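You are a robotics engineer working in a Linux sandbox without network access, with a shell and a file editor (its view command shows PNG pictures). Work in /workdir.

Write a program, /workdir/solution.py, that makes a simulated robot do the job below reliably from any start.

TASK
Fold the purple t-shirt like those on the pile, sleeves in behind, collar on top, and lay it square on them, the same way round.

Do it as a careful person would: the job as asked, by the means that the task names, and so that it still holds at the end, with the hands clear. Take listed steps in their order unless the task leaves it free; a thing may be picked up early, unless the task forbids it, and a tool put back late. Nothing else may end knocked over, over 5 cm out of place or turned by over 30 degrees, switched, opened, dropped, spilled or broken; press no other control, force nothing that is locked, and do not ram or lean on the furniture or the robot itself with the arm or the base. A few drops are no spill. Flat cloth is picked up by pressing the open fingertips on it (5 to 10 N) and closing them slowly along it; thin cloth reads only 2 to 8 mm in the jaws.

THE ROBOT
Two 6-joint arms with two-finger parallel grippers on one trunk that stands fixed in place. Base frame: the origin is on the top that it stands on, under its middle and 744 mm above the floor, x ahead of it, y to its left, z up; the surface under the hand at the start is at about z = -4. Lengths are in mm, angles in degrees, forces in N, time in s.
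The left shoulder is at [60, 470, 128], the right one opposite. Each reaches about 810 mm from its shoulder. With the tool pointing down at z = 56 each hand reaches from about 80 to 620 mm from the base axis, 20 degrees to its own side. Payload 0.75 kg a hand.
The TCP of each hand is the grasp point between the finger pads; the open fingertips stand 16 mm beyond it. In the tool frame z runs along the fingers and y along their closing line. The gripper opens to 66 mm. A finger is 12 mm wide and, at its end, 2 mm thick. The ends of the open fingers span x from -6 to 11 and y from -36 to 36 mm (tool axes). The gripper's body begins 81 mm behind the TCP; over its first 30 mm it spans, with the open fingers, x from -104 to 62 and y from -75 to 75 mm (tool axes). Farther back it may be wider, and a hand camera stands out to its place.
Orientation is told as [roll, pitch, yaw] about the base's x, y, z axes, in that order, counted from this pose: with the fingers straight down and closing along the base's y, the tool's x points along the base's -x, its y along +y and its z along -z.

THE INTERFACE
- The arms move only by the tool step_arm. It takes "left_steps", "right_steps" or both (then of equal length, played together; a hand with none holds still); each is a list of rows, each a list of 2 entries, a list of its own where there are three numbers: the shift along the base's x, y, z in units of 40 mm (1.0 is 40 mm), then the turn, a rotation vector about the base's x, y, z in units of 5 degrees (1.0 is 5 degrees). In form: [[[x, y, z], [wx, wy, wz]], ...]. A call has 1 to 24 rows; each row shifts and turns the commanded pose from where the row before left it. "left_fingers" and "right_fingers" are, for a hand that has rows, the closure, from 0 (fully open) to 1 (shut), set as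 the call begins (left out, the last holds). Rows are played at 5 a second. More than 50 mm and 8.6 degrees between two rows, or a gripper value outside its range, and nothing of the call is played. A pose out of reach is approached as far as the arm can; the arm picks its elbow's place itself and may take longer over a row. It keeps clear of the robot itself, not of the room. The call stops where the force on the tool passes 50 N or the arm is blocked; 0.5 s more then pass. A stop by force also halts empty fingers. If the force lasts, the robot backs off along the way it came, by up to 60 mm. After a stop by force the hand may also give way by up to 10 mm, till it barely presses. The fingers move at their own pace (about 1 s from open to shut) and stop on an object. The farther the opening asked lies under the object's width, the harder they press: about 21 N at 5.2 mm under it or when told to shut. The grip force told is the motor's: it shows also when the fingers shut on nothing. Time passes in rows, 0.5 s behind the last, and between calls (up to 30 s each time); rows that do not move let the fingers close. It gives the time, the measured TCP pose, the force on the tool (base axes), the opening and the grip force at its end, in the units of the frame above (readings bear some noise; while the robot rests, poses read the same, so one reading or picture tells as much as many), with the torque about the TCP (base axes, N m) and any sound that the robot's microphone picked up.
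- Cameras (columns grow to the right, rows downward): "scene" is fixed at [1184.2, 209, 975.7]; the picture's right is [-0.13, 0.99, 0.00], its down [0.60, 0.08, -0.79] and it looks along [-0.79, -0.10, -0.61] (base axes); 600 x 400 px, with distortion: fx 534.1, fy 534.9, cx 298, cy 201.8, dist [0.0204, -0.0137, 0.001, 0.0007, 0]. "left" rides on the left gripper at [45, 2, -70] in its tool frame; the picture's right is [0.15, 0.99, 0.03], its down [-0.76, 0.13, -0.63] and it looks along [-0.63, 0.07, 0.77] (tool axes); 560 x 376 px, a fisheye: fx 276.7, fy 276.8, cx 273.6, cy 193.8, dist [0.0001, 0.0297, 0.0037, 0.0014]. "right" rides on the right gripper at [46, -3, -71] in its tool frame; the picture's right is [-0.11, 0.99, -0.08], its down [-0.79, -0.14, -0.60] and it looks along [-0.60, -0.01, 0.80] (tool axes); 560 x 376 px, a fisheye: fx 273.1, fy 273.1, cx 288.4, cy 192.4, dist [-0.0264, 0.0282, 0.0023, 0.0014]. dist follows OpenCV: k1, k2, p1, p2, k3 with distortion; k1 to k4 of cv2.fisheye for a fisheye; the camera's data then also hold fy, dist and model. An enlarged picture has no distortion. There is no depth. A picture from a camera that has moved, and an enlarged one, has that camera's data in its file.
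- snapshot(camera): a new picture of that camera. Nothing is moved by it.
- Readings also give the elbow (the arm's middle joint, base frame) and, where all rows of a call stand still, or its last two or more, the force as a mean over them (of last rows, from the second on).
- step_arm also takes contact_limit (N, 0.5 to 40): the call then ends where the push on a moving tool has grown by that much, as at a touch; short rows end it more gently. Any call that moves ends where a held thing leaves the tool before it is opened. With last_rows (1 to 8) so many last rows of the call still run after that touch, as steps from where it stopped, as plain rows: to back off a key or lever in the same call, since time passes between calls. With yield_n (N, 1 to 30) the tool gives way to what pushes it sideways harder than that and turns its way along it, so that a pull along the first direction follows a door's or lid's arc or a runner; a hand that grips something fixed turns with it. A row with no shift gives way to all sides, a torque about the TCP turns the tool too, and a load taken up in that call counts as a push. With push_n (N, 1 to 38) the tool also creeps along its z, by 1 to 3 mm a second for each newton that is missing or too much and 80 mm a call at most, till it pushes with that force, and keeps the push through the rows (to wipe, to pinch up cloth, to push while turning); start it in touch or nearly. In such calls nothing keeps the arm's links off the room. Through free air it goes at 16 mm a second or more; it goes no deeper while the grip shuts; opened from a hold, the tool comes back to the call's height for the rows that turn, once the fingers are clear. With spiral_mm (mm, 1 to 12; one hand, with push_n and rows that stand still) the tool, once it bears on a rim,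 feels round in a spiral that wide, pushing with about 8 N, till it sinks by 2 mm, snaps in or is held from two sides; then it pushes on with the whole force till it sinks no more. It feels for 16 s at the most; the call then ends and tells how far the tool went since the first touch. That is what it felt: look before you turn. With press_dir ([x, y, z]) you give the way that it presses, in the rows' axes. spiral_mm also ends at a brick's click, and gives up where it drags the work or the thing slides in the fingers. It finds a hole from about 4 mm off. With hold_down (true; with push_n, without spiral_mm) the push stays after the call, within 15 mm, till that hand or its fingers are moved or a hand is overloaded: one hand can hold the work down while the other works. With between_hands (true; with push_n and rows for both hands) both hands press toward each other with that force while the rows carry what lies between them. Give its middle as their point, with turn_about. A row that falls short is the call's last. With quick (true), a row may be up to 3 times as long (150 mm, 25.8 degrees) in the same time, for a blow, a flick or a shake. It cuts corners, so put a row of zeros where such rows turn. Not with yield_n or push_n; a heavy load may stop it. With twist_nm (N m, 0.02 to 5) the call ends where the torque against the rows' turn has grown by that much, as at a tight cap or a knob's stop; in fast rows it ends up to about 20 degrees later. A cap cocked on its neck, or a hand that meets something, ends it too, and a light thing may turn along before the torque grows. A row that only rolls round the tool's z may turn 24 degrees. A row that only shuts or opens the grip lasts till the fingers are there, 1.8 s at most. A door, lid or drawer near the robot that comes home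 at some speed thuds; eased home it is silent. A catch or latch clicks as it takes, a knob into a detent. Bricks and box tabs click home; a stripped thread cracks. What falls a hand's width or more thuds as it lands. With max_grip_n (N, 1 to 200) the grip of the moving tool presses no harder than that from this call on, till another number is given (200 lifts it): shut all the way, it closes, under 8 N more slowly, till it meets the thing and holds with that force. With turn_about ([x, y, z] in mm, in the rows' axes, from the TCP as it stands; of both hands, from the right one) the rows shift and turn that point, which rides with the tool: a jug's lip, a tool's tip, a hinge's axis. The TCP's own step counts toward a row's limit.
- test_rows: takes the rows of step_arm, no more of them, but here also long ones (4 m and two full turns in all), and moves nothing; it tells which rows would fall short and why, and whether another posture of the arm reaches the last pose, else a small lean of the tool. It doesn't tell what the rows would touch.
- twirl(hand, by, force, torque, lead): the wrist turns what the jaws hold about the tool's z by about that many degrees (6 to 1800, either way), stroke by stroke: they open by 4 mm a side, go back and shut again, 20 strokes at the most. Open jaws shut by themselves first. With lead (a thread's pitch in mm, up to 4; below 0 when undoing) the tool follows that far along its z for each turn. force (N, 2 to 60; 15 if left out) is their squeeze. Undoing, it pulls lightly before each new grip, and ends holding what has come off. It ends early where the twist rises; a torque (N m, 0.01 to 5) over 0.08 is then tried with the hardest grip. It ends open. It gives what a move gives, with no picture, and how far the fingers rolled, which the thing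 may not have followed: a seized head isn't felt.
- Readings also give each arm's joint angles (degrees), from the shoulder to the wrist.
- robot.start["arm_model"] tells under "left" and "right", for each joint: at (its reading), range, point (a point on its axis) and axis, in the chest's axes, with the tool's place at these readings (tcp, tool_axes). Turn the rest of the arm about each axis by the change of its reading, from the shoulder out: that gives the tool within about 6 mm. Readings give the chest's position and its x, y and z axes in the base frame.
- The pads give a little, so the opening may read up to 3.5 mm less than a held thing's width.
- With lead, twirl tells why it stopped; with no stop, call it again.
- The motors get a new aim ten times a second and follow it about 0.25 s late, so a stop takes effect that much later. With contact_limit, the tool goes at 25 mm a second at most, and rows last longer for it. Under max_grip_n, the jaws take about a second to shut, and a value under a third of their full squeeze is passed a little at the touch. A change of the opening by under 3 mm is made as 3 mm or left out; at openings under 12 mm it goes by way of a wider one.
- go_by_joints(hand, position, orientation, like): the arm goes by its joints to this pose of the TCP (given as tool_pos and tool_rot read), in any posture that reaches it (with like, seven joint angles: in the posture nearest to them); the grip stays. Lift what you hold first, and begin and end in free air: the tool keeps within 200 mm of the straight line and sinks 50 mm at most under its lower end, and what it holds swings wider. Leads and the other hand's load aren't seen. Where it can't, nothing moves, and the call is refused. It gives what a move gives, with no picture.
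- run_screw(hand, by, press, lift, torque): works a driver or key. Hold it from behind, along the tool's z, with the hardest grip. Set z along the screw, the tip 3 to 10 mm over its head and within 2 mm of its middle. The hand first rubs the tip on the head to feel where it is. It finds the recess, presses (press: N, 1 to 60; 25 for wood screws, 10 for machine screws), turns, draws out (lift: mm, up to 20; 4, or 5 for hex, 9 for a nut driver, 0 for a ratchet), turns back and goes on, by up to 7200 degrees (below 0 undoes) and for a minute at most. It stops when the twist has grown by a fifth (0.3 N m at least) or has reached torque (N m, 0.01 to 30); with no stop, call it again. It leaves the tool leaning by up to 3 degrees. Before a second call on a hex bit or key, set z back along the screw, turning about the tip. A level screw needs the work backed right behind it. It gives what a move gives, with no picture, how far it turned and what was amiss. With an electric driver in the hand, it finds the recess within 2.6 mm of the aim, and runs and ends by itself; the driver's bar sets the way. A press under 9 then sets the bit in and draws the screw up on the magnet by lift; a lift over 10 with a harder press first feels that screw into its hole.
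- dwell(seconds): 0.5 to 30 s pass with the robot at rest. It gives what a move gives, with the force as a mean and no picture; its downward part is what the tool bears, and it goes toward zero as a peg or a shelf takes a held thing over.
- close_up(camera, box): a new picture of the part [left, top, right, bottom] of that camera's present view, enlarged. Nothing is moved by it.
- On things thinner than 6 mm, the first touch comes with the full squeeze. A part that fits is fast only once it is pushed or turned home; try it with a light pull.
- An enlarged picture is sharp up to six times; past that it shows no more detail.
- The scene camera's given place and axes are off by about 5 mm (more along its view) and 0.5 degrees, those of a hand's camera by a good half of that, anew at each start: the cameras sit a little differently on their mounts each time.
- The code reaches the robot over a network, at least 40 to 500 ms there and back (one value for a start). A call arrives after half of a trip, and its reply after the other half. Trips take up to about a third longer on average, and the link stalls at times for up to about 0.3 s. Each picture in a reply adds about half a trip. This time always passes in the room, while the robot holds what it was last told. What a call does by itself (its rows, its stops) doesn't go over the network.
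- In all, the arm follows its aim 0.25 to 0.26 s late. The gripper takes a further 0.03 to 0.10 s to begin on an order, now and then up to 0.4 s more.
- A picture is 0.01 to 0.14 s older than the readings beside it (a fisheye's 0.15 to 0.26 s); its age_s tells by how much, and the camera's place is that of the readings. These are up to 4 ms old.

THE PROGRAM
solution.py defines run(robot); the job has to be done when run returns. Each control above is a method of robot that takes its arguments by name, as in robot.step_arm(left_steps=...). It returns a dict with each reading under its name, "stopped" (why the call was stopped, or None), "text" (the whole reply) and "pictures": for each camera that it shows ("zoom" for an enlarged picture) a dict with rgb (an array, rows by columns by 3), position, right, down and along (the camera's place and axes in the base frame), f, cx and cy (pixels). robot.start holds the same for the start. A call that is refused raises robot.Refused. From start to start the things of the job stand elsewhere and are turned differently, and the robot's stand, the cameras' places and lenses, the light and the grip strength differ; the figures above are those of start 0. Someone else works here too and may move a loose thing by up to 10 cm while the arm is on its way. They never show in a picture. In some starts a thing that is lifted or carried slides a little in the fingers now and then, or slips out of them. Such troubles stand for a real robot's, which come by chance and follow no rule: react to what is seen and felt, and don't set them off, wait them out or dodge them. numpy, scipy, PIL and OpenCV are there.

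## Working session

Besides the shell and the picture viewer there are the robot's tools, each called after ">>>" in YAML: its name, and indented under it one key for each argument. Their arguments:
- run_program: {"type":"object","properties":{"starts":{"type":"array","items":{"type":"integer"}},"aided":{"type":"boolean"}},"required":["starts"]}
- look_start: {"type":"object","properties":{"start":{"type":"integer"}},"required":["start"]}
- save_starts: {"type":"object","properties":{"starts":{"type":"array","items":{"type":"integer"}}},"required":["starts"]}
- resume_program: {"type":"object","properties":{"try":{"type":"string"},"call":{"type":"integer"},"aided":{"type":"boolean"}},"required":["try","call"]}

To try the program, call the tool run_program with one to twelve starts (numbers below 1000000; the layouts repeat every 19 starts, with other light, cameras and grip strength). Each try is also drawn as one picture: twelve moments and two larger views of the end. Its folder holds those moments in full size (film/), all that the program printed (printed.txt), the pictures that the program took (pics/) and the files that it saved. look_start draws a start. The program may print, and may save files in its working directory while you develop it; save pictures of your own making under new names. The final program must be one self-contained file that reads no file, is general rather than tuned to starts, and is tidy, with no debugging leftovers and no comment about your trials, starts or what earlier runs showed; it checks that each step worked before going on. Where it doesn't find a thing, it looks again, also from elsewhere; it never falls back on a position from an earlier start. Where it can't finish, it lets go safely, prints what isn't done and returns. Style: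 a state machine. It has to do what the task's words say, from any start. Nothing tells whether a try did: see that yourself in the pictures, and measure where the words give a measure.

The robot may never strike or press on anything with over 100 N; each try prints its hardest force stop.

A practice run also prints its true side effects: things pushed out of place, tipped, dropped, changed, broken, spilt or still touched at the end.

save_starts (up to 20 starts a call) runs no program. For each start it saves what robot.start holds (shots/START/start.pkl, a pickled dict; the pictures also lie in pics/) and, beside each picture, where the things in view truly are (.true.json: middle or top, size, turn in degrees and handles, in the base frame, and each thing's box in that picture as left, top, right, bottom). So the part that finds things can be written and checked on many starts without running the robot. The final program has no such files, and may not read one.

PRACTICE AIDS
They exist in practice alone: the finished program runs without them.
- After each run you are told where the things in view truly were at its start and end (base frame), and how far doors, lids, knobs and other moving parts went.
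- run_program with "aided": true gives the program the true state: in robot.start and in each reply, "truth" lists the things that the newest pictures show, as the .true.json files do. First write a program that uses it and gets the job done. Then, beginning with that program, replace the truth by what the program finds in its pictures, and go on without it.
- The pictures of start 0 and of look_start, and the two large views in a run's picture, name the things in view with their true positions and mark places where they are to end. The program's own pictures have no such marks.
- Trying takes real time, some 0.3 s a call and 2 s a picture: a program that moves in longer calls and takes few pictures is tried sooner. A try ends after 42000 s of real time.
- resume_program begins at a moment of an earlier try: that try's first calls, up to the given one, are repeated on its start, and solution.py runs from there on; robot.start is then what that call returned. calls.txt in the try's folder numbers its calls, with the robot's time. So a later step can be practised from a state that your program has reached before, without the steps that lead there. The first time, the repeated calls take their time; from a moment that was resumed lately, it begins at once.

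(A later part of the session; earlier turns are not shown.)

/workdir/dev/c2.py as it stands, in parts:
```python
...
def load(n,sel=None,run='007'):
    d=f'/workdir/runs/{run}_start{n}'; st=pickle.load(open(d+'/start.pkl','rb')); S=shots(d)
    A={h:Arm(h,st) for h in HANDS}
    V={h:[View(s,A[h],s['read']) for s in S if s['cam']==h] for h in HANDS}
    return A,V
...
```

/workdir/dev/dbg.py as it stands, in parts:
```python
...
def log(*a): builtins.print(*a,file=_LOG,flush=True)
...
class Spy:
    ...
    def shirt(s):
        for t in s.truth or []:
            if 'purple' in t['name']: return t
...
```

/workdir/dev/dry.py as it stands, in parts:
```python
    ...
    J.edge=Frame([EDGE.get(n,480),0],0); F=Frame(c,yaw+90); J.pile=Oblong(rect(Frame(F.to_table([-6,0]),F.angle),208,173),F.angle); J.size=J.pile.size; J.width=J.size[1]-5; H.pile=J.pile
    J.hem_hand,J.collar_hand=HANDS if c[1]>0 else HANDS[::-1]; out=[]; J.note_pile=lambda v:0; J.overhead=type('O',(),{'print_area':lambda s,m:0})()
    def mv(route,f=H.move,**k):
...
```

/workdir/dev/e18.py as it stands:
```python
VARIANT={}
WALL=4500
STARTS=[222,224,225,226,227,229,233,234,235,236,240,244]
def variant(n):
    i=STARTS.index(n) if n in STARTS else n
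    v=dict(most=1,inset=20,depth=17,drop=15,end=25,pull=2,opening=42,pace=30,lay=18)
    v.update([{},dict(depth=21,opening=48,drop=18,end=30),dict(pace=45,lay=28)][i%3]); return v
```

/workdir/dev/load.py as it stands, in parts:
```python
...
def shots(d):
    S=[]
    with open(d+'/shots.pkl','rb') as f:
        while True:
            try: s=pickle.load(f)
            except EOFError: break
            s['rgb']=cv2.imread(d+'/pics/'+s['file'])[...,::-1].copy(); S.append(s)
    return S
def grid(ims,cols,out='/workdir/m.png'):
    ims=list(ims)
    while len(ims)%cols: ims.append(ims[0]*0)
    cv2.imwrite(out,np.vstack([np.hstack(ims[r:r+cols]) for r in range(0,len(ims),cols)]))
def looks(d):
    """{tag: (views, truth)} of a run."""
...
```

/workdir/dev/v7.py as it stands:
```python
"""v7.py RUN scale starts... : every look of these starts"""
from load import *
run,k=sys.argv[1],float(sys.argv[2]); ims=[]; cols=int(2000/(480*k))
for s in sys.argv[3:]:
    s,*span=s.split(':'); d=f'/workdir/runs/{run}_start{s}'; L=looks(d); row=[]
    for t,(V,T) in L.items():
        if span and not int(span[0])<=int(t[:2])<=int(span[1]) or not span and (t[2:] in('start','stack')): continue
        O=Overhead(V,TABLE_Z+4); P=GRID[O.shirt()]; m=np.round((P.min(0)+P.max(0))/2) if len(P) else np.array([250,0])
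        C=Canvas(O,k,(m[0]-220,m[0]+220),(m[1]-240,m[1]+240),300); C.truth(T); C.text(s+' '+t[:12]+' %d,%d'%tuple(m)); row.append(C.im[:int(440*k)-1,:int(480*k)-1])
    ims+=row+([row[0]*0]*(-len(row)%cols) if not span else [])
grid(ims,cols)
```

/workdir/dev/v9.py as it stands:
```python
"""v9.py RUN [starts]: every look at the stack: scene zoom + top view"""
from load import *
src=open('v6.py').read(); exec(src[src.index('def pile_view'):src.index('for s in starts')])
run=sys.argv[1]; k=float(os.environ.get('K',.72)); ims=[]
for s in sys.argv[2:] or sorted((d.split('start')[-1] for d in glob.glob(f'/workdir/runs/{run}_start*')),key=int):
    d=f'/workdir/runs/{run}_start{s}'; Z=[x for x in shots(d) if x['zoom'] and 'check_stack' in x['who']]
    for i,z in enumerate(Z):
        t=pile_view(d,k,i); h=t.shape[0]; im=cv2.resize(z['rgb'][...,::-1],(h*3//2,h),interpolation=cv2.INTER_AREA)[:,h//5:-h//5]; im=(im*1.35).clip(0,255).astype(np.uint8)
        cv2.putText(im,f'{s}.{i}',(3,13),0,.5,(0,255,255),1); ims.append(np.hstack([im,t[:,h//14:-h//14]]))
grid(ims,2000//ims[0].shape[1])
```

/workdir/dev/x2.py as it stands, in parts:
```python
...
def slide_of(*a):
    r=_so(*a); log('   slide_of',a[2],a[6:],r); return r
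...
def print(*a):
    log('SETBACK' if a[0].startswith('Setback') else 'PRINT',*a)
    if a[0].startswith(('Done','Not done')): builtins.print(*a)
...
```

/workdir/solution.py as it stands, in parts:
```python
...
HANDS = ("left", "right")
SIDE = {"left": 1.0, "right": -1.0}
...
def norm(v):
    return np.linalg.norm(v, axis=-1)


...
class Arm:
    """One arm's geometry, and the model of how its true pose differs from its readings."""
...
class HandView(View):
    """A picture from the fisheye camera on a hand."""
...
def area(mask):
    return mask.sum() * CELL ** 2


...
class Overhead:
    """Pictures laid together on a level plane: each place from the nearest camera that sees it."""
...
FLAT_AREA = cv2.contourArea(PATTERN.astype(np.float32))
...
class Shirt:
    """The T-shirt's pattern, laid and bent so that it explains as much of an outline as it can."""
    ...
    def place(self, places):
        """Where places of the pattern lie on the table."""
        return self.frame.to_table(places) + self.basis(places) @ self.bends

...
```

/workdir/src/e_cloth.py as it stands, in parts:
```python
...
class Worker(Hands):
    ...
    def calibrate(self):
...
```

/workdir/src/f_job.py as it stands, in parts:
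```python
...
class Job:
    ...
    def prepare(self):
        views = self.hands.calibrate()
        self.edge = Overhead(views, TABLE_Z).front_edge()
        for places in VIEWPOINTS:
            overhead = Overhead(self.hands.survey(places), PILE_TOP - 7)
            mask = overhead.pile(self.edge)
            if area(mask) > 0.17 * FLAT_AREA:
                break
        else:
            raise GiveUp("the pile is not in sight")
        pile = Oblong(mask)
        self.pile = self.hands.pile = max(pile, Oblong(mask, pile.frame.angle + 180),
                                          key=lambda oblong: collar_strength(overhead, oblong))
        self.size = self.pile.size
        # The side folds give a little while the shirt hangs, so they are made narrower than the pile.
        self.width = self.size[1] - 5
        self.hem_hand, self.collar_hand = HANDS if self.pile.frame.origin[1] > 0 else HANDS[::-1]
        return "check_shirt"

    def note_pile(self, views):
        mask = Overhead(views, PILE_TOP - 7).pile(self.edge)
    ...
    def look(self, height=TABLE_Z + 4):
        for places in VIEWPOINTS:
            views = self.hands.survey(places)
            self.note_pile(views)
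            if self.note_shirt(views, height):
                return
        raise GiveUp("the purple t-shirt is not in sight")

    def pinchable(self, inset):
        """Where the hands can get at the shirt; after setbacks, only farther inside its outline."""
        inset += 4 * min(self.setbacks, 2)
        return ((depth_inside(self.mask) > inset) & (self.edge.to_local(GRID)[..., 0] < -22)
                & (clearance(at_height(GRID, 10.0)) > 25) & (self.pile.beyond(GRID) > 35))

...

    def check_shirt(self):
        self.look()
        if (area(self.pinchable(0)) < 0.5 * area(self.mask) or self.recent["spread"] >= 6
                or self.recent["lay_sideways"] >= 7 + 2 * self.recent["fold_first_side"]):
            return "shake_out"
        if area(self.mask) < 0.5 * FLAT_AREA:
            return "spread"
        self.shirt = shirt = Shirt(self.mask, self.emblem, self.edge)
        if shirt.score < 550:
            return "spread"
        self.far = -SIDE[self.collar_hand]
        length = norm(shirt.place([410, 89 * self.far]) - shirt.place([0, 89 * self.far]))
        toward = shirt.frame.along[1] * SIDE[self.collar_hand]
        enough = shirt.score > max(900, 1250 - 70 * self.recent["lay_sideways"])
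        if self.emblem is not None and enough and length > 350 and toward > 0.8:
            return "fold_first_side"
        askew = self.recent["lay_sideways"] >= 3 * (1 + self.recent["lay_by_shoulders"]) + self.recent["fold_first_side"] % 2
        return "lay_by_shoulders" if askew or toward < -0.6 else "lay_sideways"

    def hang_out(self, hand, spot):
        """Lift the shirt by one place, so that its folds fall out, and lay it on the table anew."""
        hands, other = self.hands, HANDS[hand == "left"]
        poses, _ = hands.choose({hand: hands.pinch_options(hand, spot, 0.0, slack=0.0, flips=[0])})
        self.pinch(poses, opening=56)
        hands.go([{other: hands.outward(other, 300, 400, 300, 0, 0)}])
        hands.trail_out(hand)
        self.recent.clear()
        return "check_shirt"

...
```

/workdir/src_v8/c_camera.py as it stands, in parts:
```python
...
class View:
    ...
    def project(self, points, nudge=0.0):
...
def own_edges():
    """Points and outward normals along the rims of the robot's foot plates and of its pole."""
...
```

```bash
cd /workdir && python - <<'E'
p='src/f_job.py'; s=open(p).read()
i,j=s.index("    def check_shirt"),s.index("    def hang_out")
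s=s[:i]+'''    def check_shirt(self):
        self.look()
        spreads, lays, turns, folds = (self.recent[state] for state in
                                       ("spread", "lay_sideways", "lay_by_shoulders", "fold_first_side"))
        if area(self.pinchable(0)) < 0.5 * area(self.mask) or spreads >= 6 or lays >= 8 + 2 * folds:
            return "shake_out"
        if area(self.mask) < 0.5 * FLAT_AREA:
            return "spread"
        self.shirt = shirt = Shirt(self.mask, self.emblem, self.edge)
        if shirt.score < 550:
            return "spread"
        length = norm(shirt.place([410, 89 * self.far]) - shirt.place([0, 89 * self.far]))
        toward = shirt.frame.along[1] * SIDE[self.collar_hand]
        flat = shirt.score > max(950, 1200 - 25 * lays) and length > 350
        if flat and self.emblem is not None and toward > 0.8:
            return "fold_first_side"
        return "lay_by_shoulders" if toward < -0.6 or lays + 2 * folds >= 5 + 6 * turns else "lay_sideways"

'''+s[j:]
a='''else HANDS[::-1]
        return "check_shirt"
'''
assert a in s
s=s.replace(a,'''else HANDS[::-1]
        self.far = SIDE[self.hem_hand]
        return "check_shirt"
''')
a='''        if area(self.pinchable(0)) < 0.5'''
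s=s.replace(a,'''        if area(self.mask & self.pinchable(-10)) < 0.5''')
open(p,'w').write(s)
p='dev/dry.py'; s=open(p).read()
s=s.replace("out=[]; J.note_pile","J.far=SIDE[J.hem_hand]; out=[]; J.note_pile")
open(p,'w').write(s)
E
cd dev; python dry.py e18 0 1 | cut -c1-100; cd ..; cat src/*.py dev/dbg.py dev/x2.py dev/e18.py > solution.py; cd dev; python - <<'E'
from load import *
d='/workdir/runs/026_start210'; st=pickle.load(open(d+'/start.pkl','rb')); E=pickle.load(open(d+'/errors.pkl','rb')); L=looks(d)
import re
SL=[np.array(re.findall(r'-?\d+\.\d*',l),float) for l in open(d+'/log.txt') if 'slide_of' in l and '()' in l]; i=-1
for x in shots(d):
    if x['tag']: tag=x['tag']
    if 'pinch' in x['who'] and x['cam']!='scene':
        i+=1
        if tag[2:] not in('halve','fold_second_side'): continue
        A=Arm(x['cam'],st); A.errors=E[x['cam']]; V=HandView(x,A,x['read']); h=tag[2:]=='halve'
        print(tag,SL[i],slide_of(V,Overhead(L[tag][0],10 if h else 4).shirt(),SL[i][:2],65,[4,30] if h else [0,10],26))
E
```

```text
[135. -80.] 0.0 [-79.  -0.] 0 t=191 cpu 6
[135. 110.] 0.0 [-74.  -0.] 1
t=190 cpu 7
   pinch<<lambda><pinch<stack [2, 8, 5, 1] {'left': array([283., -63.,  71.,  -0.,  12.,   6.]), 'ri
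06fold_second_side [121.9 -65.7   8.    2. ] [10.  2.]
06fold_second_side [268.9 -65.5   4.    2. ] [2. 2.]
07halve [279.2 -44.3  14.    0. ] [4. 0.]
07halve [132.2 -47.1   2.    0. ] [4. 0.]
07halve [  90. -170.    4.    2.] [0. 0.]
14fold_second_side [123.1 -82.9   8.    4. ] [8. 4.]
14fold_second_side [276.1 -83.8   4.    2. ] [4. 2.]
15halve [269.6 -67.6  20.   -2. ] [ 6. -2.]
15halve [122.7 -71.7   2.    0. ] [8. 0.]
```

>>> run_program:
  starts: [222,224,225,226,227,229,233,234,235,236,240,244]
  aided: true

```text
start 222: the program ran to its end; ended at 324 s after 214 calls; force stops 0; side effects: none; picture: runs/027_start222/film.png
truly, at the start (base frame, mm): purple t-shirt middle [260.0, -225.0, 25.0], its own corners (two of the hem, then the upper outer ends) [[242.0, -225.0, 1.0], [292.0, -268.0, 1.0], [325.0, -295.0, 5.0], [174.0, -177.0, 1.0]], the middle of its top edge [299.0, -334.0, 1.0], 24% lying open; folded t-shirt middle [210.0, 253.0, 31.0], turned 87.0 degrees; folded t-shirt middle [200.0, 255.0, 10.0], turned 84.0 degrees
truly, at the end (base frame, mm): purple t-shirt middle [212.0, 254.0, 57.0], its own corners (two of the hem, then the upper outer ends) [[141.0, 187.0, 43.0], [138.0, 317.0, 49.0], [190.0, 216.0, 59.0], [138.0, 279.0, 58.0]], the middle of its top edge [97.0, 266.0, 43.0], 28% lying open; folded t-shirt middle [210.0, 253.0, 31.0], turned 87.0 degrees; folded t-shirt middle [200.0, 255.0, 10.0], turned 84.0 degrees
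Done: the purple t-shirt lies folded on the pile.

start 224: the program ran to its end; ended at 574 s after 316 calls; force stops 0; side effects: kid tee is still touched; picture: runs/027_start224/film.png
truly, at the start (base frame, mm): purple t-shirt middle [212.0, -200.0, 25.0], its own corners (two of the hem, then the upper outer ends) [[197.0, -189.0, 1.0], [216.0, -254.0, 1.0], [228.0, -294.0, 5.0], [166.0, -113.0, 1.0]], the middle of its top edge [185.0, -312.0, 1.0], 24% lying open; folded t-shirt middle [283.0, 284.0, 31.0], turned 79.0 degrees; folded t-shirt middle [273.0, 289.0, 10.0], turned 77.0 degrees
truly, at the end (base frame, mm): purple t-shirt middle [234.0, -75.0, 6.0], its own corners (two of the hem, then the upper outer ends) [[81.0, -4.0, 27.0], [80.0, -227.0, 4.0], [370.0, -249.0, 27.0], [310.0, 29.0, 1.0]], the middle of its top edge [423.0, -50.0, 1.0], 72% lying open; folded t-shirt middle [283.0, 284.0, 31.0], turned 79.0 degrees; folded t-shirt middle [273.0, 289.0, 10.0], turned 77.0 degrees
Not done: the purple t-shirt is not folded and not on the pile (wall).

start 225: the program ran to its end; ended at 262 s after 185 calls; force stops 0; side effects: none; picture: runs/027_start225/film.png
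truly, at the start (base frame, mm): purple t-shirt middle [259.0, -211.0, 24.0], its own corners (two of the hem, then the upper outer ends) [[243.0, -202.0, 0.0], [265.0, -264.0, 0.0], [280.0, -304.0, 4.0], [207.0, -127.0, 0.0]], the middle of its top edge [238.0, -324.0, 0.0], 24% lying open; folded t-shirt middle [274.0, 292.0, 30.0], turned 110.0 degrees; folded t-shirt middle [265.0, 285.0, 9.0], turned 108.0 degrees
truly, at the end (base frame, mm): purple t-shirt middle [282.0, 296.0, 57.0], its own corners (two of the hem, then the upper outer ends) [[240.0, 202.0, 52.0], [219.0, 312.0, 52.0], [245.0, 239.0, 44.0], [218.0, 333.0, 63.0]], the middle of its top edge [180.0, 266.0, 22.0], 26% lying open; folded t-shirt middle [301.0, 287.0, 30.0], turned 101.0 degrees; folded t-shirt middle [290.0, 275.0, 9.0], turned 98.0 degrees
Done: the purple t-shirt lies folded on the pile.

start 226: the program ran to its end; ended at 504 s after 368 calls; force stops 0; side effects: none; picture: runs/027_start226/film.png
truly, at the start (base frame, mm): purple t-shirt middle [195.0, -241.0, 24.0], its own corners (two of the hem, then the upper outer ends) [[176.0, -241.0, 0.0], [228.0, -284.0, 0.0], [261.0, -310.0, 4.0], [107.0, -195.0, -1.0]], the middle of its top edge [235.0, -349.0, 0.0], 24% lying open; folded t-shirt middle [212.0, 264.0, 30.0], turned 107.0 degrees; folded t-shirt middle [203.0, 251.0, 8.0], turned 105.0 degrees
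truly, at the end (base frame, mm): purple t-shirt middle [195.0, -31.0, 10.0], its own corners (two of the hem, then the upper outer ends) [[140.0, -134.0, 12.0], [198.0, -137.0, 3.0], [139.0, -42.0, 11.0], [243.0, -62.0, 4.0]], the middle of its top edge [175.0, -134.0, 0.0], 25% lying open; folded t-shirt middle [212.0, 264.0, 30.0], turned 107.0 degrees; folded t-shirt middle [203.0, 251.0, 8.0], turned 105.0 degrees
Not done: the purple t-shirt is not folded and not on the pile (wall).

start 227: the program ran to its end; ended at 249 s after 192 calls; force stops 0; side effects: none; picture: runs/027_start227/film.png
truly, at the start (base frame, mm): purple t-shirt middle [223.0, -172.0, 21.0], its own corners (two of the hem, then the upper outer ends) [[205.0, -166.0, -3.0], [242.0, -222.0, -3.0], [266.0, -257.0, 1.0], [153.0, -103.0, -4.0]], the middle of its top edge [230.0, -287.0, -3.0], 24% lying open; folded t-shirt middle [200.0, 238.0, 27.0], turned 64.0 degrees; folded t-shirt middle [191.0, 234.0, 5.0], turned 61.0 degrees
truly, at the end (base frame, mm): purple t-shirt middle [200.0, 245.0, 52.0], its own corners (two of the hem, then the upper outer ends) [[118.0, 238.0, 47.0], [176.0, 342.0, 41.0], [147.0, 234.0, 52.0], [179.0, 307.0, 68.0]], the middle of its top edge [96.0, 286.0, 36.0], 28% lying open; folded t-shirt middle [202.0, 237.0, 27.0], turned 64.0 degrees; folded t-shirt middle [193.0, 233.0, 5.0], turned 61.0 degrees
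Done: the purple t-shirt lies folded on the pile.

start 229: the program ran to its end; ended at 530 s after 354 calls; force stops 0; side effects: none; picture: runs/027_start229/film.png
truly, at the start (base frame, mm): purple t-shirt middle [240.0, 282.0, 19.0], its own corners (two of the hem, then the upper outer ends) [[258.0, 274.0, -6.0], [227.0, 334.0, -6.0], [208.0, 371.0, -2.0], [301.0, 204.0, -6.0]], the middle of its top edge [247.0, 397.0, -6.0], 24% lying open; folded t-shirt middle [141.0, -242.0, 24.0], turned -113.0 degrees; folded t-shirt middle [150.0, -242.0, 3.0], turned -116.0 degrees
truly, at the end (base frame, mm): purple t-shirt middle [218.0, 121.0, 0.0], its own corners (two of the hem, then the upper outer ends) [[307.0, -94.0, -5.0], [161.0, -95.0, -1.0], [242.0, 206.0, 6.0], [354.0, 179.0, -6.0]], the middle of its top edge [200.0, 310.0, -5.0], 64% lying open; folded t-shirt middle [141.0, -242.0, 24.0], turned -113.0 degrees; folded t-shirt middle [150.0, -242.0, 3.0], turned -116.0 degrees
Not done: the purple t-shirt is not folded and not on the pile (wall).

start 233: the program ran to its end; ended at 291 s after 214 calls; force stops 0; side effects: none; picture: runs/027_start233/film.png
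truly, at the start (base frame, mm): purple t-shirt middle [174.0, 154.0, 17.0], its own corners (two of the hem, then the upper outer ends) [[192.0, 147.0, -8.0], [161.0, 206.0, -8.0], [141.0, 243.0, -4.0], [236.0, 77.0, -8.0]], the middle of its top edge [180.0, 269.0, -8.0], 24% lying open; folded t-shirt middle [77.0, -209.0, 22.0], turned -115.0 degrees
truly, at the end (base frame, mm): purple t-shirt middle [69.0, -208.0, 49.0], its own corners (two of the hem, then the upper outer ends) [[151.0, -208.0, 34.0], [116.0, -303.0, 34.0], [144.0, -170.0, 58.0], [71.0, -256.0, 44.0]], the middle of its top edge [181.0, -266.0, 32.0], 28% lying open; folded t-shirt middle [77.0, -209.0, 22.0], turned -115.0 degrees; folded t-shirt middle [87.0, -208.0, 1.0], turned -117.0 degrees
Done: the purple t-shirt lies folded on the pile.

start 234: the program ran to its end; ended at 343 s after 218 calls; force stops 0; side effects: none; picture: runs/027_start234/film.png
truly, at the start (base frame, mm): purple t-shirt middle [210.0, 207.0, 23.0], its own corners (two of the hem, then the upper outer ends) [[228.0, 201.0, -2.0], [192.0, 257.0, -2.0], [169.0, 292.0, 2.0], [279.0, 136.0, -2.0]], the middle of its top edge [206.0, 322.0, -2.0], 24% lying open; folded t-shirt middle [288.0, -322.0, 28.0], turned -68.0 degrees; folded t-shirt middle [296.0, -309.0, 7.0], turned -71.0 degrees
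truly, at the end (base frame, mm): purple t-shirt middle [267.0, -323.0, 54.0], its own corners (two of the hem, then the upper outer ends) [[304.0, -242.0, 47.0], [377.0, -331.0, 44.0], [283.0, -272.0, 75.0], [298.0, -334.0, 44.0]], the middle of its top edge [371.0, -277.0, 45.0], 27% lying open; folded t-shirt middle [288.0, -322.0, 28.0], turned -68.0 degrees; folded t-shirt middle [296.0, -309.0, 7.0], turned -71.0 degrees
Done: the purple t-shirt lies folded on the pile.

start 235: the program ran to its end; ended at 342 s after 223 calls; force stops 0; side effects: none; picture: runs/027_start235/film.png
truly, at the start (base frame, mm): purple t-shirt middle [225.0, 194.0, 24.0], its own corners (two of the hem, then the upper outer ends) [[244.0, 190.0, 0.0], [202.0, 243.0, 0.0], [176.0, 275.0, 4.0], [300.0, 130.0, 0.0]], the middle of its top edge [210.0, 308.0, 0.0], 24% lying open; folded t-shirt middle [309.0, -325.0, 30.0], turned -56.0 degrees; folded t-shirt middle [315.0, -320.0, 9.0], turned -59.0 degrees
truly, at the end (base frame, mm): purple t-shirt middle [290.0, -325.0, 54.0], its own corners (two of the hem, then the upper outer ends) [[307.0, -223.0, 48.0], [380.0, -341.0, 58.0], [317.0, -257.0, 59.0], [356.0, -324.0, 47.0]], the middle of its top edge [390.0, -259.0, 42.0], 29% lying open; folded t-shirt middle [309.0, -325.0, 30.0], turned -56.0 degrees; folded t-shirt middle [315.0, -320.0, 9.0], turned -59.0 degrees
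Done: the purple t-shirt lies folded on the pile.

start 236: the program ran to its end; ended at 280 s after 187 calls; force stops 0; side effects: none; picture: runs/027_start236/film.png
truly, at the start (base frame, mm): purple t-shirt middle [112.0, -152.0, 25.0], its own corners (two of the hem, then the upper outer ends) [[99.0, -138.0, 0.0], [105.0, -205.0, 1.0], [109.0, -247.0, 5.0], [85.0, -57.0, 0.0]], the middle of its top edge [62.0, -256.0, 1.0], 24% lying open; folded t-shirt middle [123.0, 239.0, 30.0], turned 107.0 degrees; folded t-shirt middle [114.0, 233.0, 9.0], turned 104.0 degrees
truly, at the end (base frame, mm): purple t-shirt middle [128.0, 252.0, 57.0], its own corners (two of the hem, then the upper outer ends) [[88.0, 151.0, 43.0], [59.0, 272.0, 52.0], [106.0, 209.0, 62.0], [75.0, 297.0, 71.0]], the middle of its top edge [16.0, 228.0, 30.0], 26% lying open; folded t-shirt middle [144.0, 245.0, 30.0], turned 109.0 degrees; folded t-shirt middle [136.0, 240.0, 9.0], turned 106.0 degrees
Done: the purple t-shirt lies folded on the pile.

start 240: the program ran to its end; ended at 274 s after 202 calls; force stops 0; side effects: none; picture: runs/027_start240/film.png
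truly, at the start (base frame, mm): purple t-shirt middle [118.0, -214.0, 17.0], its own corners (two of the hem, then the upper outer ends) [[99.0, -213.0, -7.0], [150.0, -256.0, -7.0], [183.0, -283.0, -3.0], [31.0, -166.0, -8.0]], the middle of its top edge [157.0, -322.0, -7.0], 24% lying open; folded t-shirt middle [115.0, 228.0, 23.0], turned 95.0 degrees; folded t-shirt middle [103.0, 221.0, 2.0], turned 92.0 degrees
truly, at the end (base frame, mm): purple t-shirt middle [130.0, 248.0, 47.0], its own corners (two of the hem, then the upper outer ends) [[48.0, 205.0, 35.0], [58.0, 270.0, 41.0], [94.0, 200.0, 46.0], [87.0, 297.0, 59.0]], the middle of its top edge [8.0, 233.0, 27.0], 27% lying open; folded t-shirt middle [130.0, 236.0, 23.0], turned 92.0 degrees; folded t-shirt middle [106.0, 227.0, 2.0], turned 91.0 degrees
Done: the purple t-shirt lies folded on the pile.

start 244: the program ran to its end; ended at 258 s after 187 calls; force stops 0; side effects: none; picture: runs/027_start244/film.png
truly, at the start (base frame, mm): purple t-shirt middle [259.0, -211.0, 24.0], its own corners (two of the hem, then the upper outer ends) [[243.0, -201.0, 0.0], [266.0, -264.0, 0.0], [281.0, -304.0, 4.0], [207.0, -127.0, 0.0]], the middle of its top edge [238.0, -324.0, 0.0], 24% lying open; folded t-shirt middle [274.0, 293.0, 30.0], turned 110.0 degrees; folded t-shirt middle [265.0, 285.0, 9.0], turned 108.0 degrees
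truly, at the end (base frame, mm): purple t-shirt middle [281.0, 292.0, 53.0], its own corners (two of the hem, then the upper outer ends) [[250.0, 181.0, 35.0], [195.0, 292.0, 49.0], [251.0, 231.0, 46.0], [224.0, 323.0, 64.0]], the middle of its top edge [174.0, 240.0, 42.0], 29% lying open; folded t-shirt middle [274.0, 293.0, 30.0], turned 110.0 degrees; folded t-shirt middle [265.0, 285.0, 9.0], turned 108.0 degrees
Done: the purple t-shirt lies folded on the pile.
```

```bash
cd /workdir/dev && cat > st2.sh <<'E'
for d in $(ls -d /workdir/runs/$1_start* | sort -V); do echo ${d##*start} $(grep -E '^STATE [^cp]|__init__ \([0-9-]|^CHECK|SETBACK|LIMIT' $d/log.txt | sed -E 's/.*__init__ \(([0-9-]+),.*/\1/; s/STATE lay_side.*/LS/; s/STATE lay_by.*/SH/; s/STATE fold_f.*/F1/; s/STATE fold_s.*/F2/; s/STATE spread/SP/; s/STATE //; s/CHECK //; s/outline=[0-9]+ front=0//; s/([a-z])[a-z\x27]+=/\1/g; s/ ok$//; s/SETBACK Setback in//; s/; the comm.*//'); done
E
sh st2.sh 027; python t28.py 027; python v9.py 027
```

```text
222 SP 1068 LS 1184 LS 1341 LS 1244 F1 1446 n0 w152 F2 w2 s5 halve l-3 w6 s2 stack e13 s20 t4 s12 p6 p124 c-15
224 SP 1067 LS 1286 LS 1329 F1 1480 n3 w156 F2 w-20 s4 BAD reopen 1480 n6 w160 F2 w-17 s33 BAD reopen 1479 n6 w166 F2 w-20 s7 halve l-10 w-20 s10 BAD shake_out SP SP LIMIT check_shirt
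225 SP 934 LS 1254 LS 1304 F1 1476 n3 w165 F2 w-1 s6 halve l3 w10 s4 stack e16 s18 t-0 s15 p-4 p105 c-12 BAD
226 SP 820 LS 1199 LS 1293 F1 1151 n0 w221 BAD 1034 LS 991 SH 774 LS 1012 SH 1001 LS 914 LS 1190 LS 1241 F1 1447 n3 w158 F2 w2 s7 halve LIMIT check_packet
227 SP 1145 LS 1467 LS 1229 F1 1433 n6 w166 F2 w-6 s6 halve l-1 w5 s2 stack e16 s10 t2 s5 p7 p130 c3
229 SP 944 LS 1300 LS 1038 LS 876 LS 1198 LS 1116 F1 1299 n6 w151 BAD 1086 SH 751 LS 887 LS 931 LS 806 LS 1024 F1 LIMIT check_first_side
233 SP 1183 LS 1448 LS 1156 LS 1134 F1 1389 n-9 w153 F2 w-10 s9 halve l-2 w0 s4 stack e19 s17 t-1 s9 p-8 p136 c-3
234 SP 1170 LS 1364 LS 1184 LS 1215 F1 1331 n-0 w158 F2 w4 s4 halve l-4 w14 s4 stack e14 s18 t3 s5 p-17 p127 c-6
235 SP 1094 LS 1328 LS 1220 LS 1342 F1 1420 n6 w162 F2 w4 s7 halve l5 w13 s3 stack e14 s17 t-0 s7 p-5 p131 c3
236 SP 814 LS 1113 LS 1274 F1 1410 n6 w164 F2 w-4 s4 halve l2 w-2 s3 stack e10 s6 t-0 s10 p14 p112 c3
240 SP 869 LS 1126 LS 1233 F1 1467 n-3 w169 F2 w-0 s5 halve l7 w2 s5 stack e7 s6 t2 s7 p7 p126 c3
244 SP 1049 LS 1361 LS 1254 F1 1441 n0 w150 F2 w-3 s4 halve l3 w-2 s7 stack e17 s19 t5 s12 p3 p119 c0
222  168  -20   29  -43   62    6 |  171  -30   36  -43   62    1 |  184  -64   65  -37   27   16 print -6 hem along [-45. -46.]
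225  166  -26   12  -44   62   10 |  176  -37   63  -45   63   15 |  181  -70   40  -37   60   11 print 4 hem along [-31. -51.]
227  159  -14   -2  -42   69   12 |  170  -21   63  -45   69   13 |  187  -36   81  -29   49    0 print -7 hem along [-40. -55.]
233  157  -22   16  -28   76   -4 |  167  -29   28  -30   75  -12 |  179  -63   36  -40   68   -2 print -8 hem along [-43. -52.]
234  173  -33   33  -22   63    4 |  183  -39   40  -26   57    0 |  187  -50   61  -19   42    1 print -17 hem along [-11. -40.]
235  162  -13   -2  -42   73    5 |  172  -23   11  -40   75    7 |  189  -64   73  -37   40   -2 print -5 hem along [-58. -53.]
236  159  -14   18  -40   68   13 |  161  -15   28  -44   65   10 |  175  -83   40  -34   59   11 print -14 hem along [-43. -53.]
240  165  -19    5  -43   62    5 |  168  -18   18  -46   63    1 |  173  -36   27  -45   51   -4 print -7 hem along [-34. -49.]
244  165  -21   11  -41   62    8 |  166  -28   20  -41   61    9 |  181  -85   38  -41   53    1 print -3 hem along [-42. -43.]
mean [164. -21.  14. -39.  67.   7. 171. -27.  35. -40.  66.   5. 182. -62.  52. -36.  50.   3.  -7.]
std [ 5.  6. 12.  7.  5.  5.  6.  8. 17.  7.  6.  8.  5. 17. 18.  7. 11.  7.  6.]
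```

View /workdir/m.png

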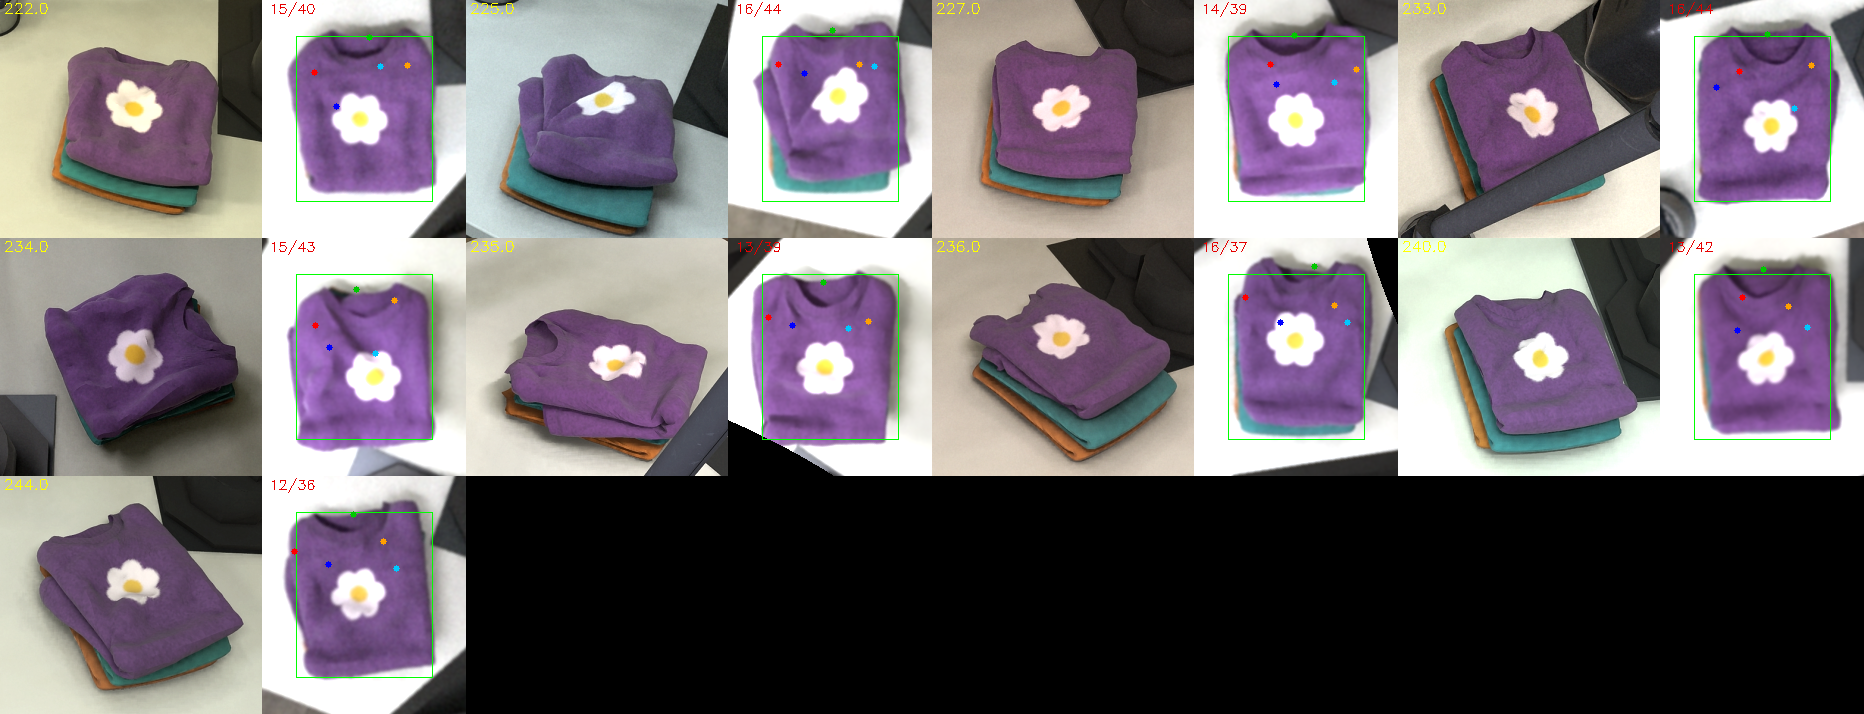

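```bash
cd /workdir/dev && python v7.py 027 0.5 224:5:12 226:5:12 229:3:16; grep -h inliers ../runs/027_start{224,226,229}/log.txt | tr -d '\n'; for s in 224 226 229; do echo; echo $s $(grep -E '^STATE [^cp]|slide_of|stretch [0-9]' ../runs/027_start$s/log.txt | sed -E 's/.*slide_of.*\) //; s/STATE (........).*/\1/; s/\. */ /g' | head -60); done
```

```text
   inliers 335   inliers 352   inliers 289   inliers 337   inliers 200   inliers 279
224 STATE spread [-4 0 ] [0 2 ] stretch 281 lay_side [-2 2 ] [-2 0 ] stretch 357 lay_side [0 2 ] [0 0 ] stretch 406 fold_fir [2 2 ] [ 0 -2 ] stretch 404 fold_sec [0 2 ] [-26 26 ] STATE reopen [-2 2 ] [ 0 -2 ] stretch 392 fold_sec [0 2 ] [-26 26 ] STATE reopen [-2 2 ] [ 0 -2 ] stretch 395 fold_sec [0 2 ] [-26 26 ] STATE halve [ 6 -10 ] [2 2 ] [-2 0 ] [ 17 9 157 8] shake_ou [-6 4 ] STATE spread [-6 4 ] [0 4 ] stretch 367 STATE spread [-2 4 ] [4 0 ] stretch 262

226 STATE spread [ 4 -8 ] [8 4 ] stretch 319 lay_side [ 2 -4 ] [2 0 ] stretch 320 lay_side [10 -6 ] [2 2 ] stretch 407 fold_fir [10 -8 ] [2 2 ] stretch 402 lay_side [ 8 -6 ] [4 2 ] stretch 397 lay_by_s [0 0 ] [8 6 ] stretch 264 lay_side [14 2 ] [2 2 ] stretch 328 lay_by_s [ 4 -4 ] [10 8 ] stretch 255 lay_side [6 2 ] [2 4 ] stretch 327 lay_side [12 -8 ] [6 4 ] stretch 393 lay_side [12 -6 ] [0 0 ] stretch 400 fold_fir [ 8 -8 ] [4 2 ] stretch 400 fold_sec [10 -8 ] [6 4 ] STATE halve [ 8 -2 ] [14 -2 ] [-2 0 ] [ 33 173 6]

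229 STATE spread [ 6 -18 ] [4 0 ] stretch 312 lay_side [10 -2 ] [ 0 -2 ] stretch 328 lay_side [ 6 -8 ] [2 4 ] stretch 403 lay_side [ 2 -12 ] [2 4 ] stretch 383 lay_side [ 2 -6 ] [2 2 ] stretch 413 lay_side [6 2 ] [2 4 ] stretch 403 fold_fir [ 4 -4 ] [2 4 ] stretch 404 lay_by_s [6 4 ] [0 0 ] stretch 245 lay_side [ 8 -2 ] [-2 -4 ] stretch 377 lay_side [ 8 -10 ] [2 4 ] stretch 399 lay_side [ 4 -4 ] [2 4 ] stretch 387 lay_side [ 8 -8 ] [2 4 ] stretch 365 fold_fir [ 0 -8 ] [2 4 ] stretch 403
```

View /workdir/m.png

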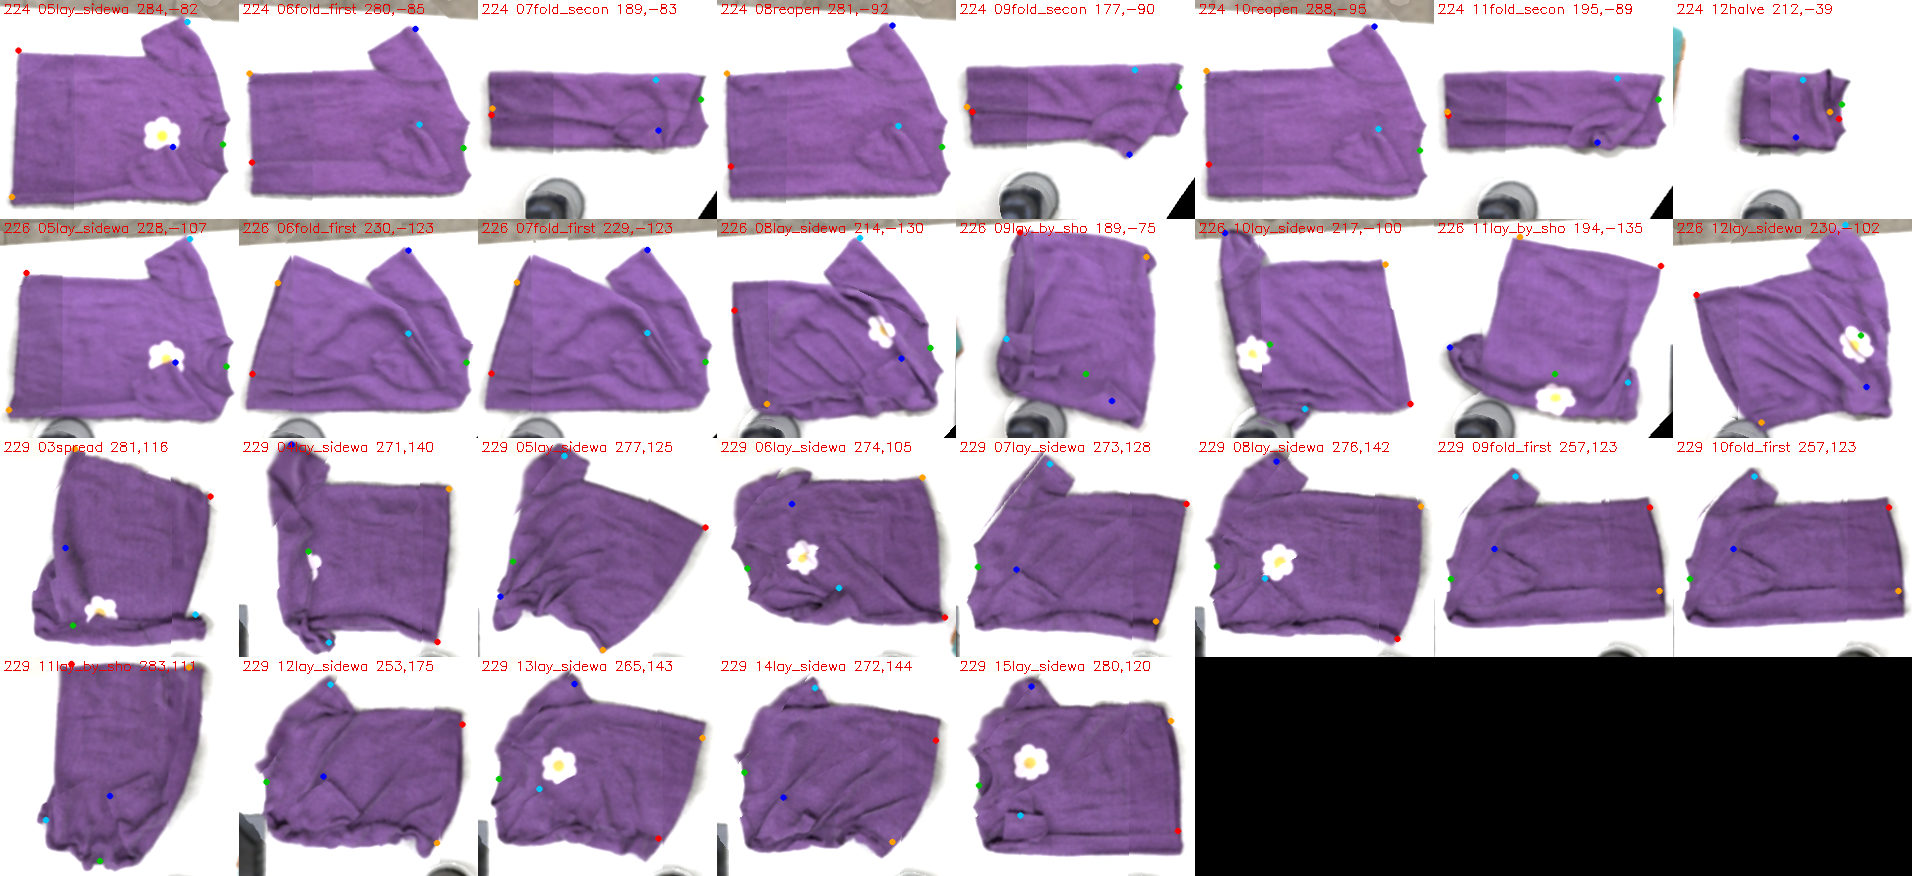

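```bash
cd /workdir/dev && for d in ../runs/02[067]_start*; do echo -n "${d##*start}:$(grep -h inliers $d/log.txt | tr -d '\n' | sed 's/ *inliers//g') "; done; echo; grep -h slide_of ../runs/02[67]_start*/log.txt | grep '() ' | grep -E '2[0-9]\.[ 0-9.-]*\]$'; cat > t29.py <<'E'
from load import *
def calviews(d,h):
    st=pickle.load(open(d+'/start.pkl','rb')); A=Arm(h,st); S=[]
    with open(d+'/shots.pkl','rb') as f:
        for _ in range(12):
            s=pickle.load(f)
            if s['cam']==h: s['rgb']=cv2.imread(d+'/pics/'+s['file'])[...,::-1].copy(); S.append(s)
    return A,[HandView(s,A,s['read']) for s in S]
def draw(V,k=.58):
    im=(V.colours[...,::-1]*220).clip(0,255).astype(np.uint8).copy()
    for p in V.project(own_edges()[0]):
        if abs(p).max()<2000: cv2.circle(im,tuple(p.round().astype(int).tolist()),1,(0,0,255),-1)
    return cv2.resize(im,None,fx=k,fy=k,interpolation=cv2.INTER_AREA)
if __name__=='__main__':
    d='/workdir/runs/027_start229'; ims=[]
    for h in HANDS:
        A,V=calviews(d,h); print(calibrate(A,V),A.errors); ims+=[draw(v) for v in V]
    d='/workdir/runs/027_start224'; st=pickle.load(open(d+'/start.pkl','rb')); E=pickle.load(open(d+'/errors.pkl','rb'))
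    for x in shots(d):
        if x['tag']: tag=x['tag']
        if 'pinch' in x['who'] and tag[:2]=='06':
            A=Arm(x['cam'],st); A.errors=E[x['cam']]; V=HandView(x,A,x['read']); ims+=[draw(V),cv2.resize(x['rgb'][...,::-1],None,fx=.58,fy=.58)]
    grid(ims,6)
E
python t29.py
```

```text
190: 254 325 191: 203 296 192: 358 321 195: 267 293 196: 251 283 197: 287 286 198: 344 253 200: 367 303 201: 217 365 204: 245 280 206: 167 309 207: 226 301 209: 274 309 210: 184 249 211: 260 321 212: 220 289 213: 296 310 214: 259 211 215: 271 256 216: 261 294 217: 326 291 218: 258 252 220: 267 339 221: 223 215 222: 373 322 224: 335 352 225: 422 324 226: 289 337 227: 293 221 229: 200 279 233: 213 258 234: 264 297 235: 312 272 236: 315 268 240: 226 235 244: 340 386 
   slide_of [269.6 -67.6] () [20. -2.]
   slide_of [ 416. -230.] () [-26.  26.]
   slide_of [ 458. -252.] () [-26.  20.]
   slide_of [ 432. -188.] () [-26.  26.]
   slide_of [ 438. -194.] () [-26.  26.]
   slide_of [ 442. -204.] () [-26.  26.]
200 [-1.1 -0.6 -0.2  2.3 -0.8 -1.  -0.1  0.2  0.2 -0.3  0.  -4.2 -0.2  0.1]
279 [-0.1 -1.  -1.   1.3  1.4 -2.1 -0.1  0.1  0.2  0.  -0.   1.2 -0.4 -1.4]
```

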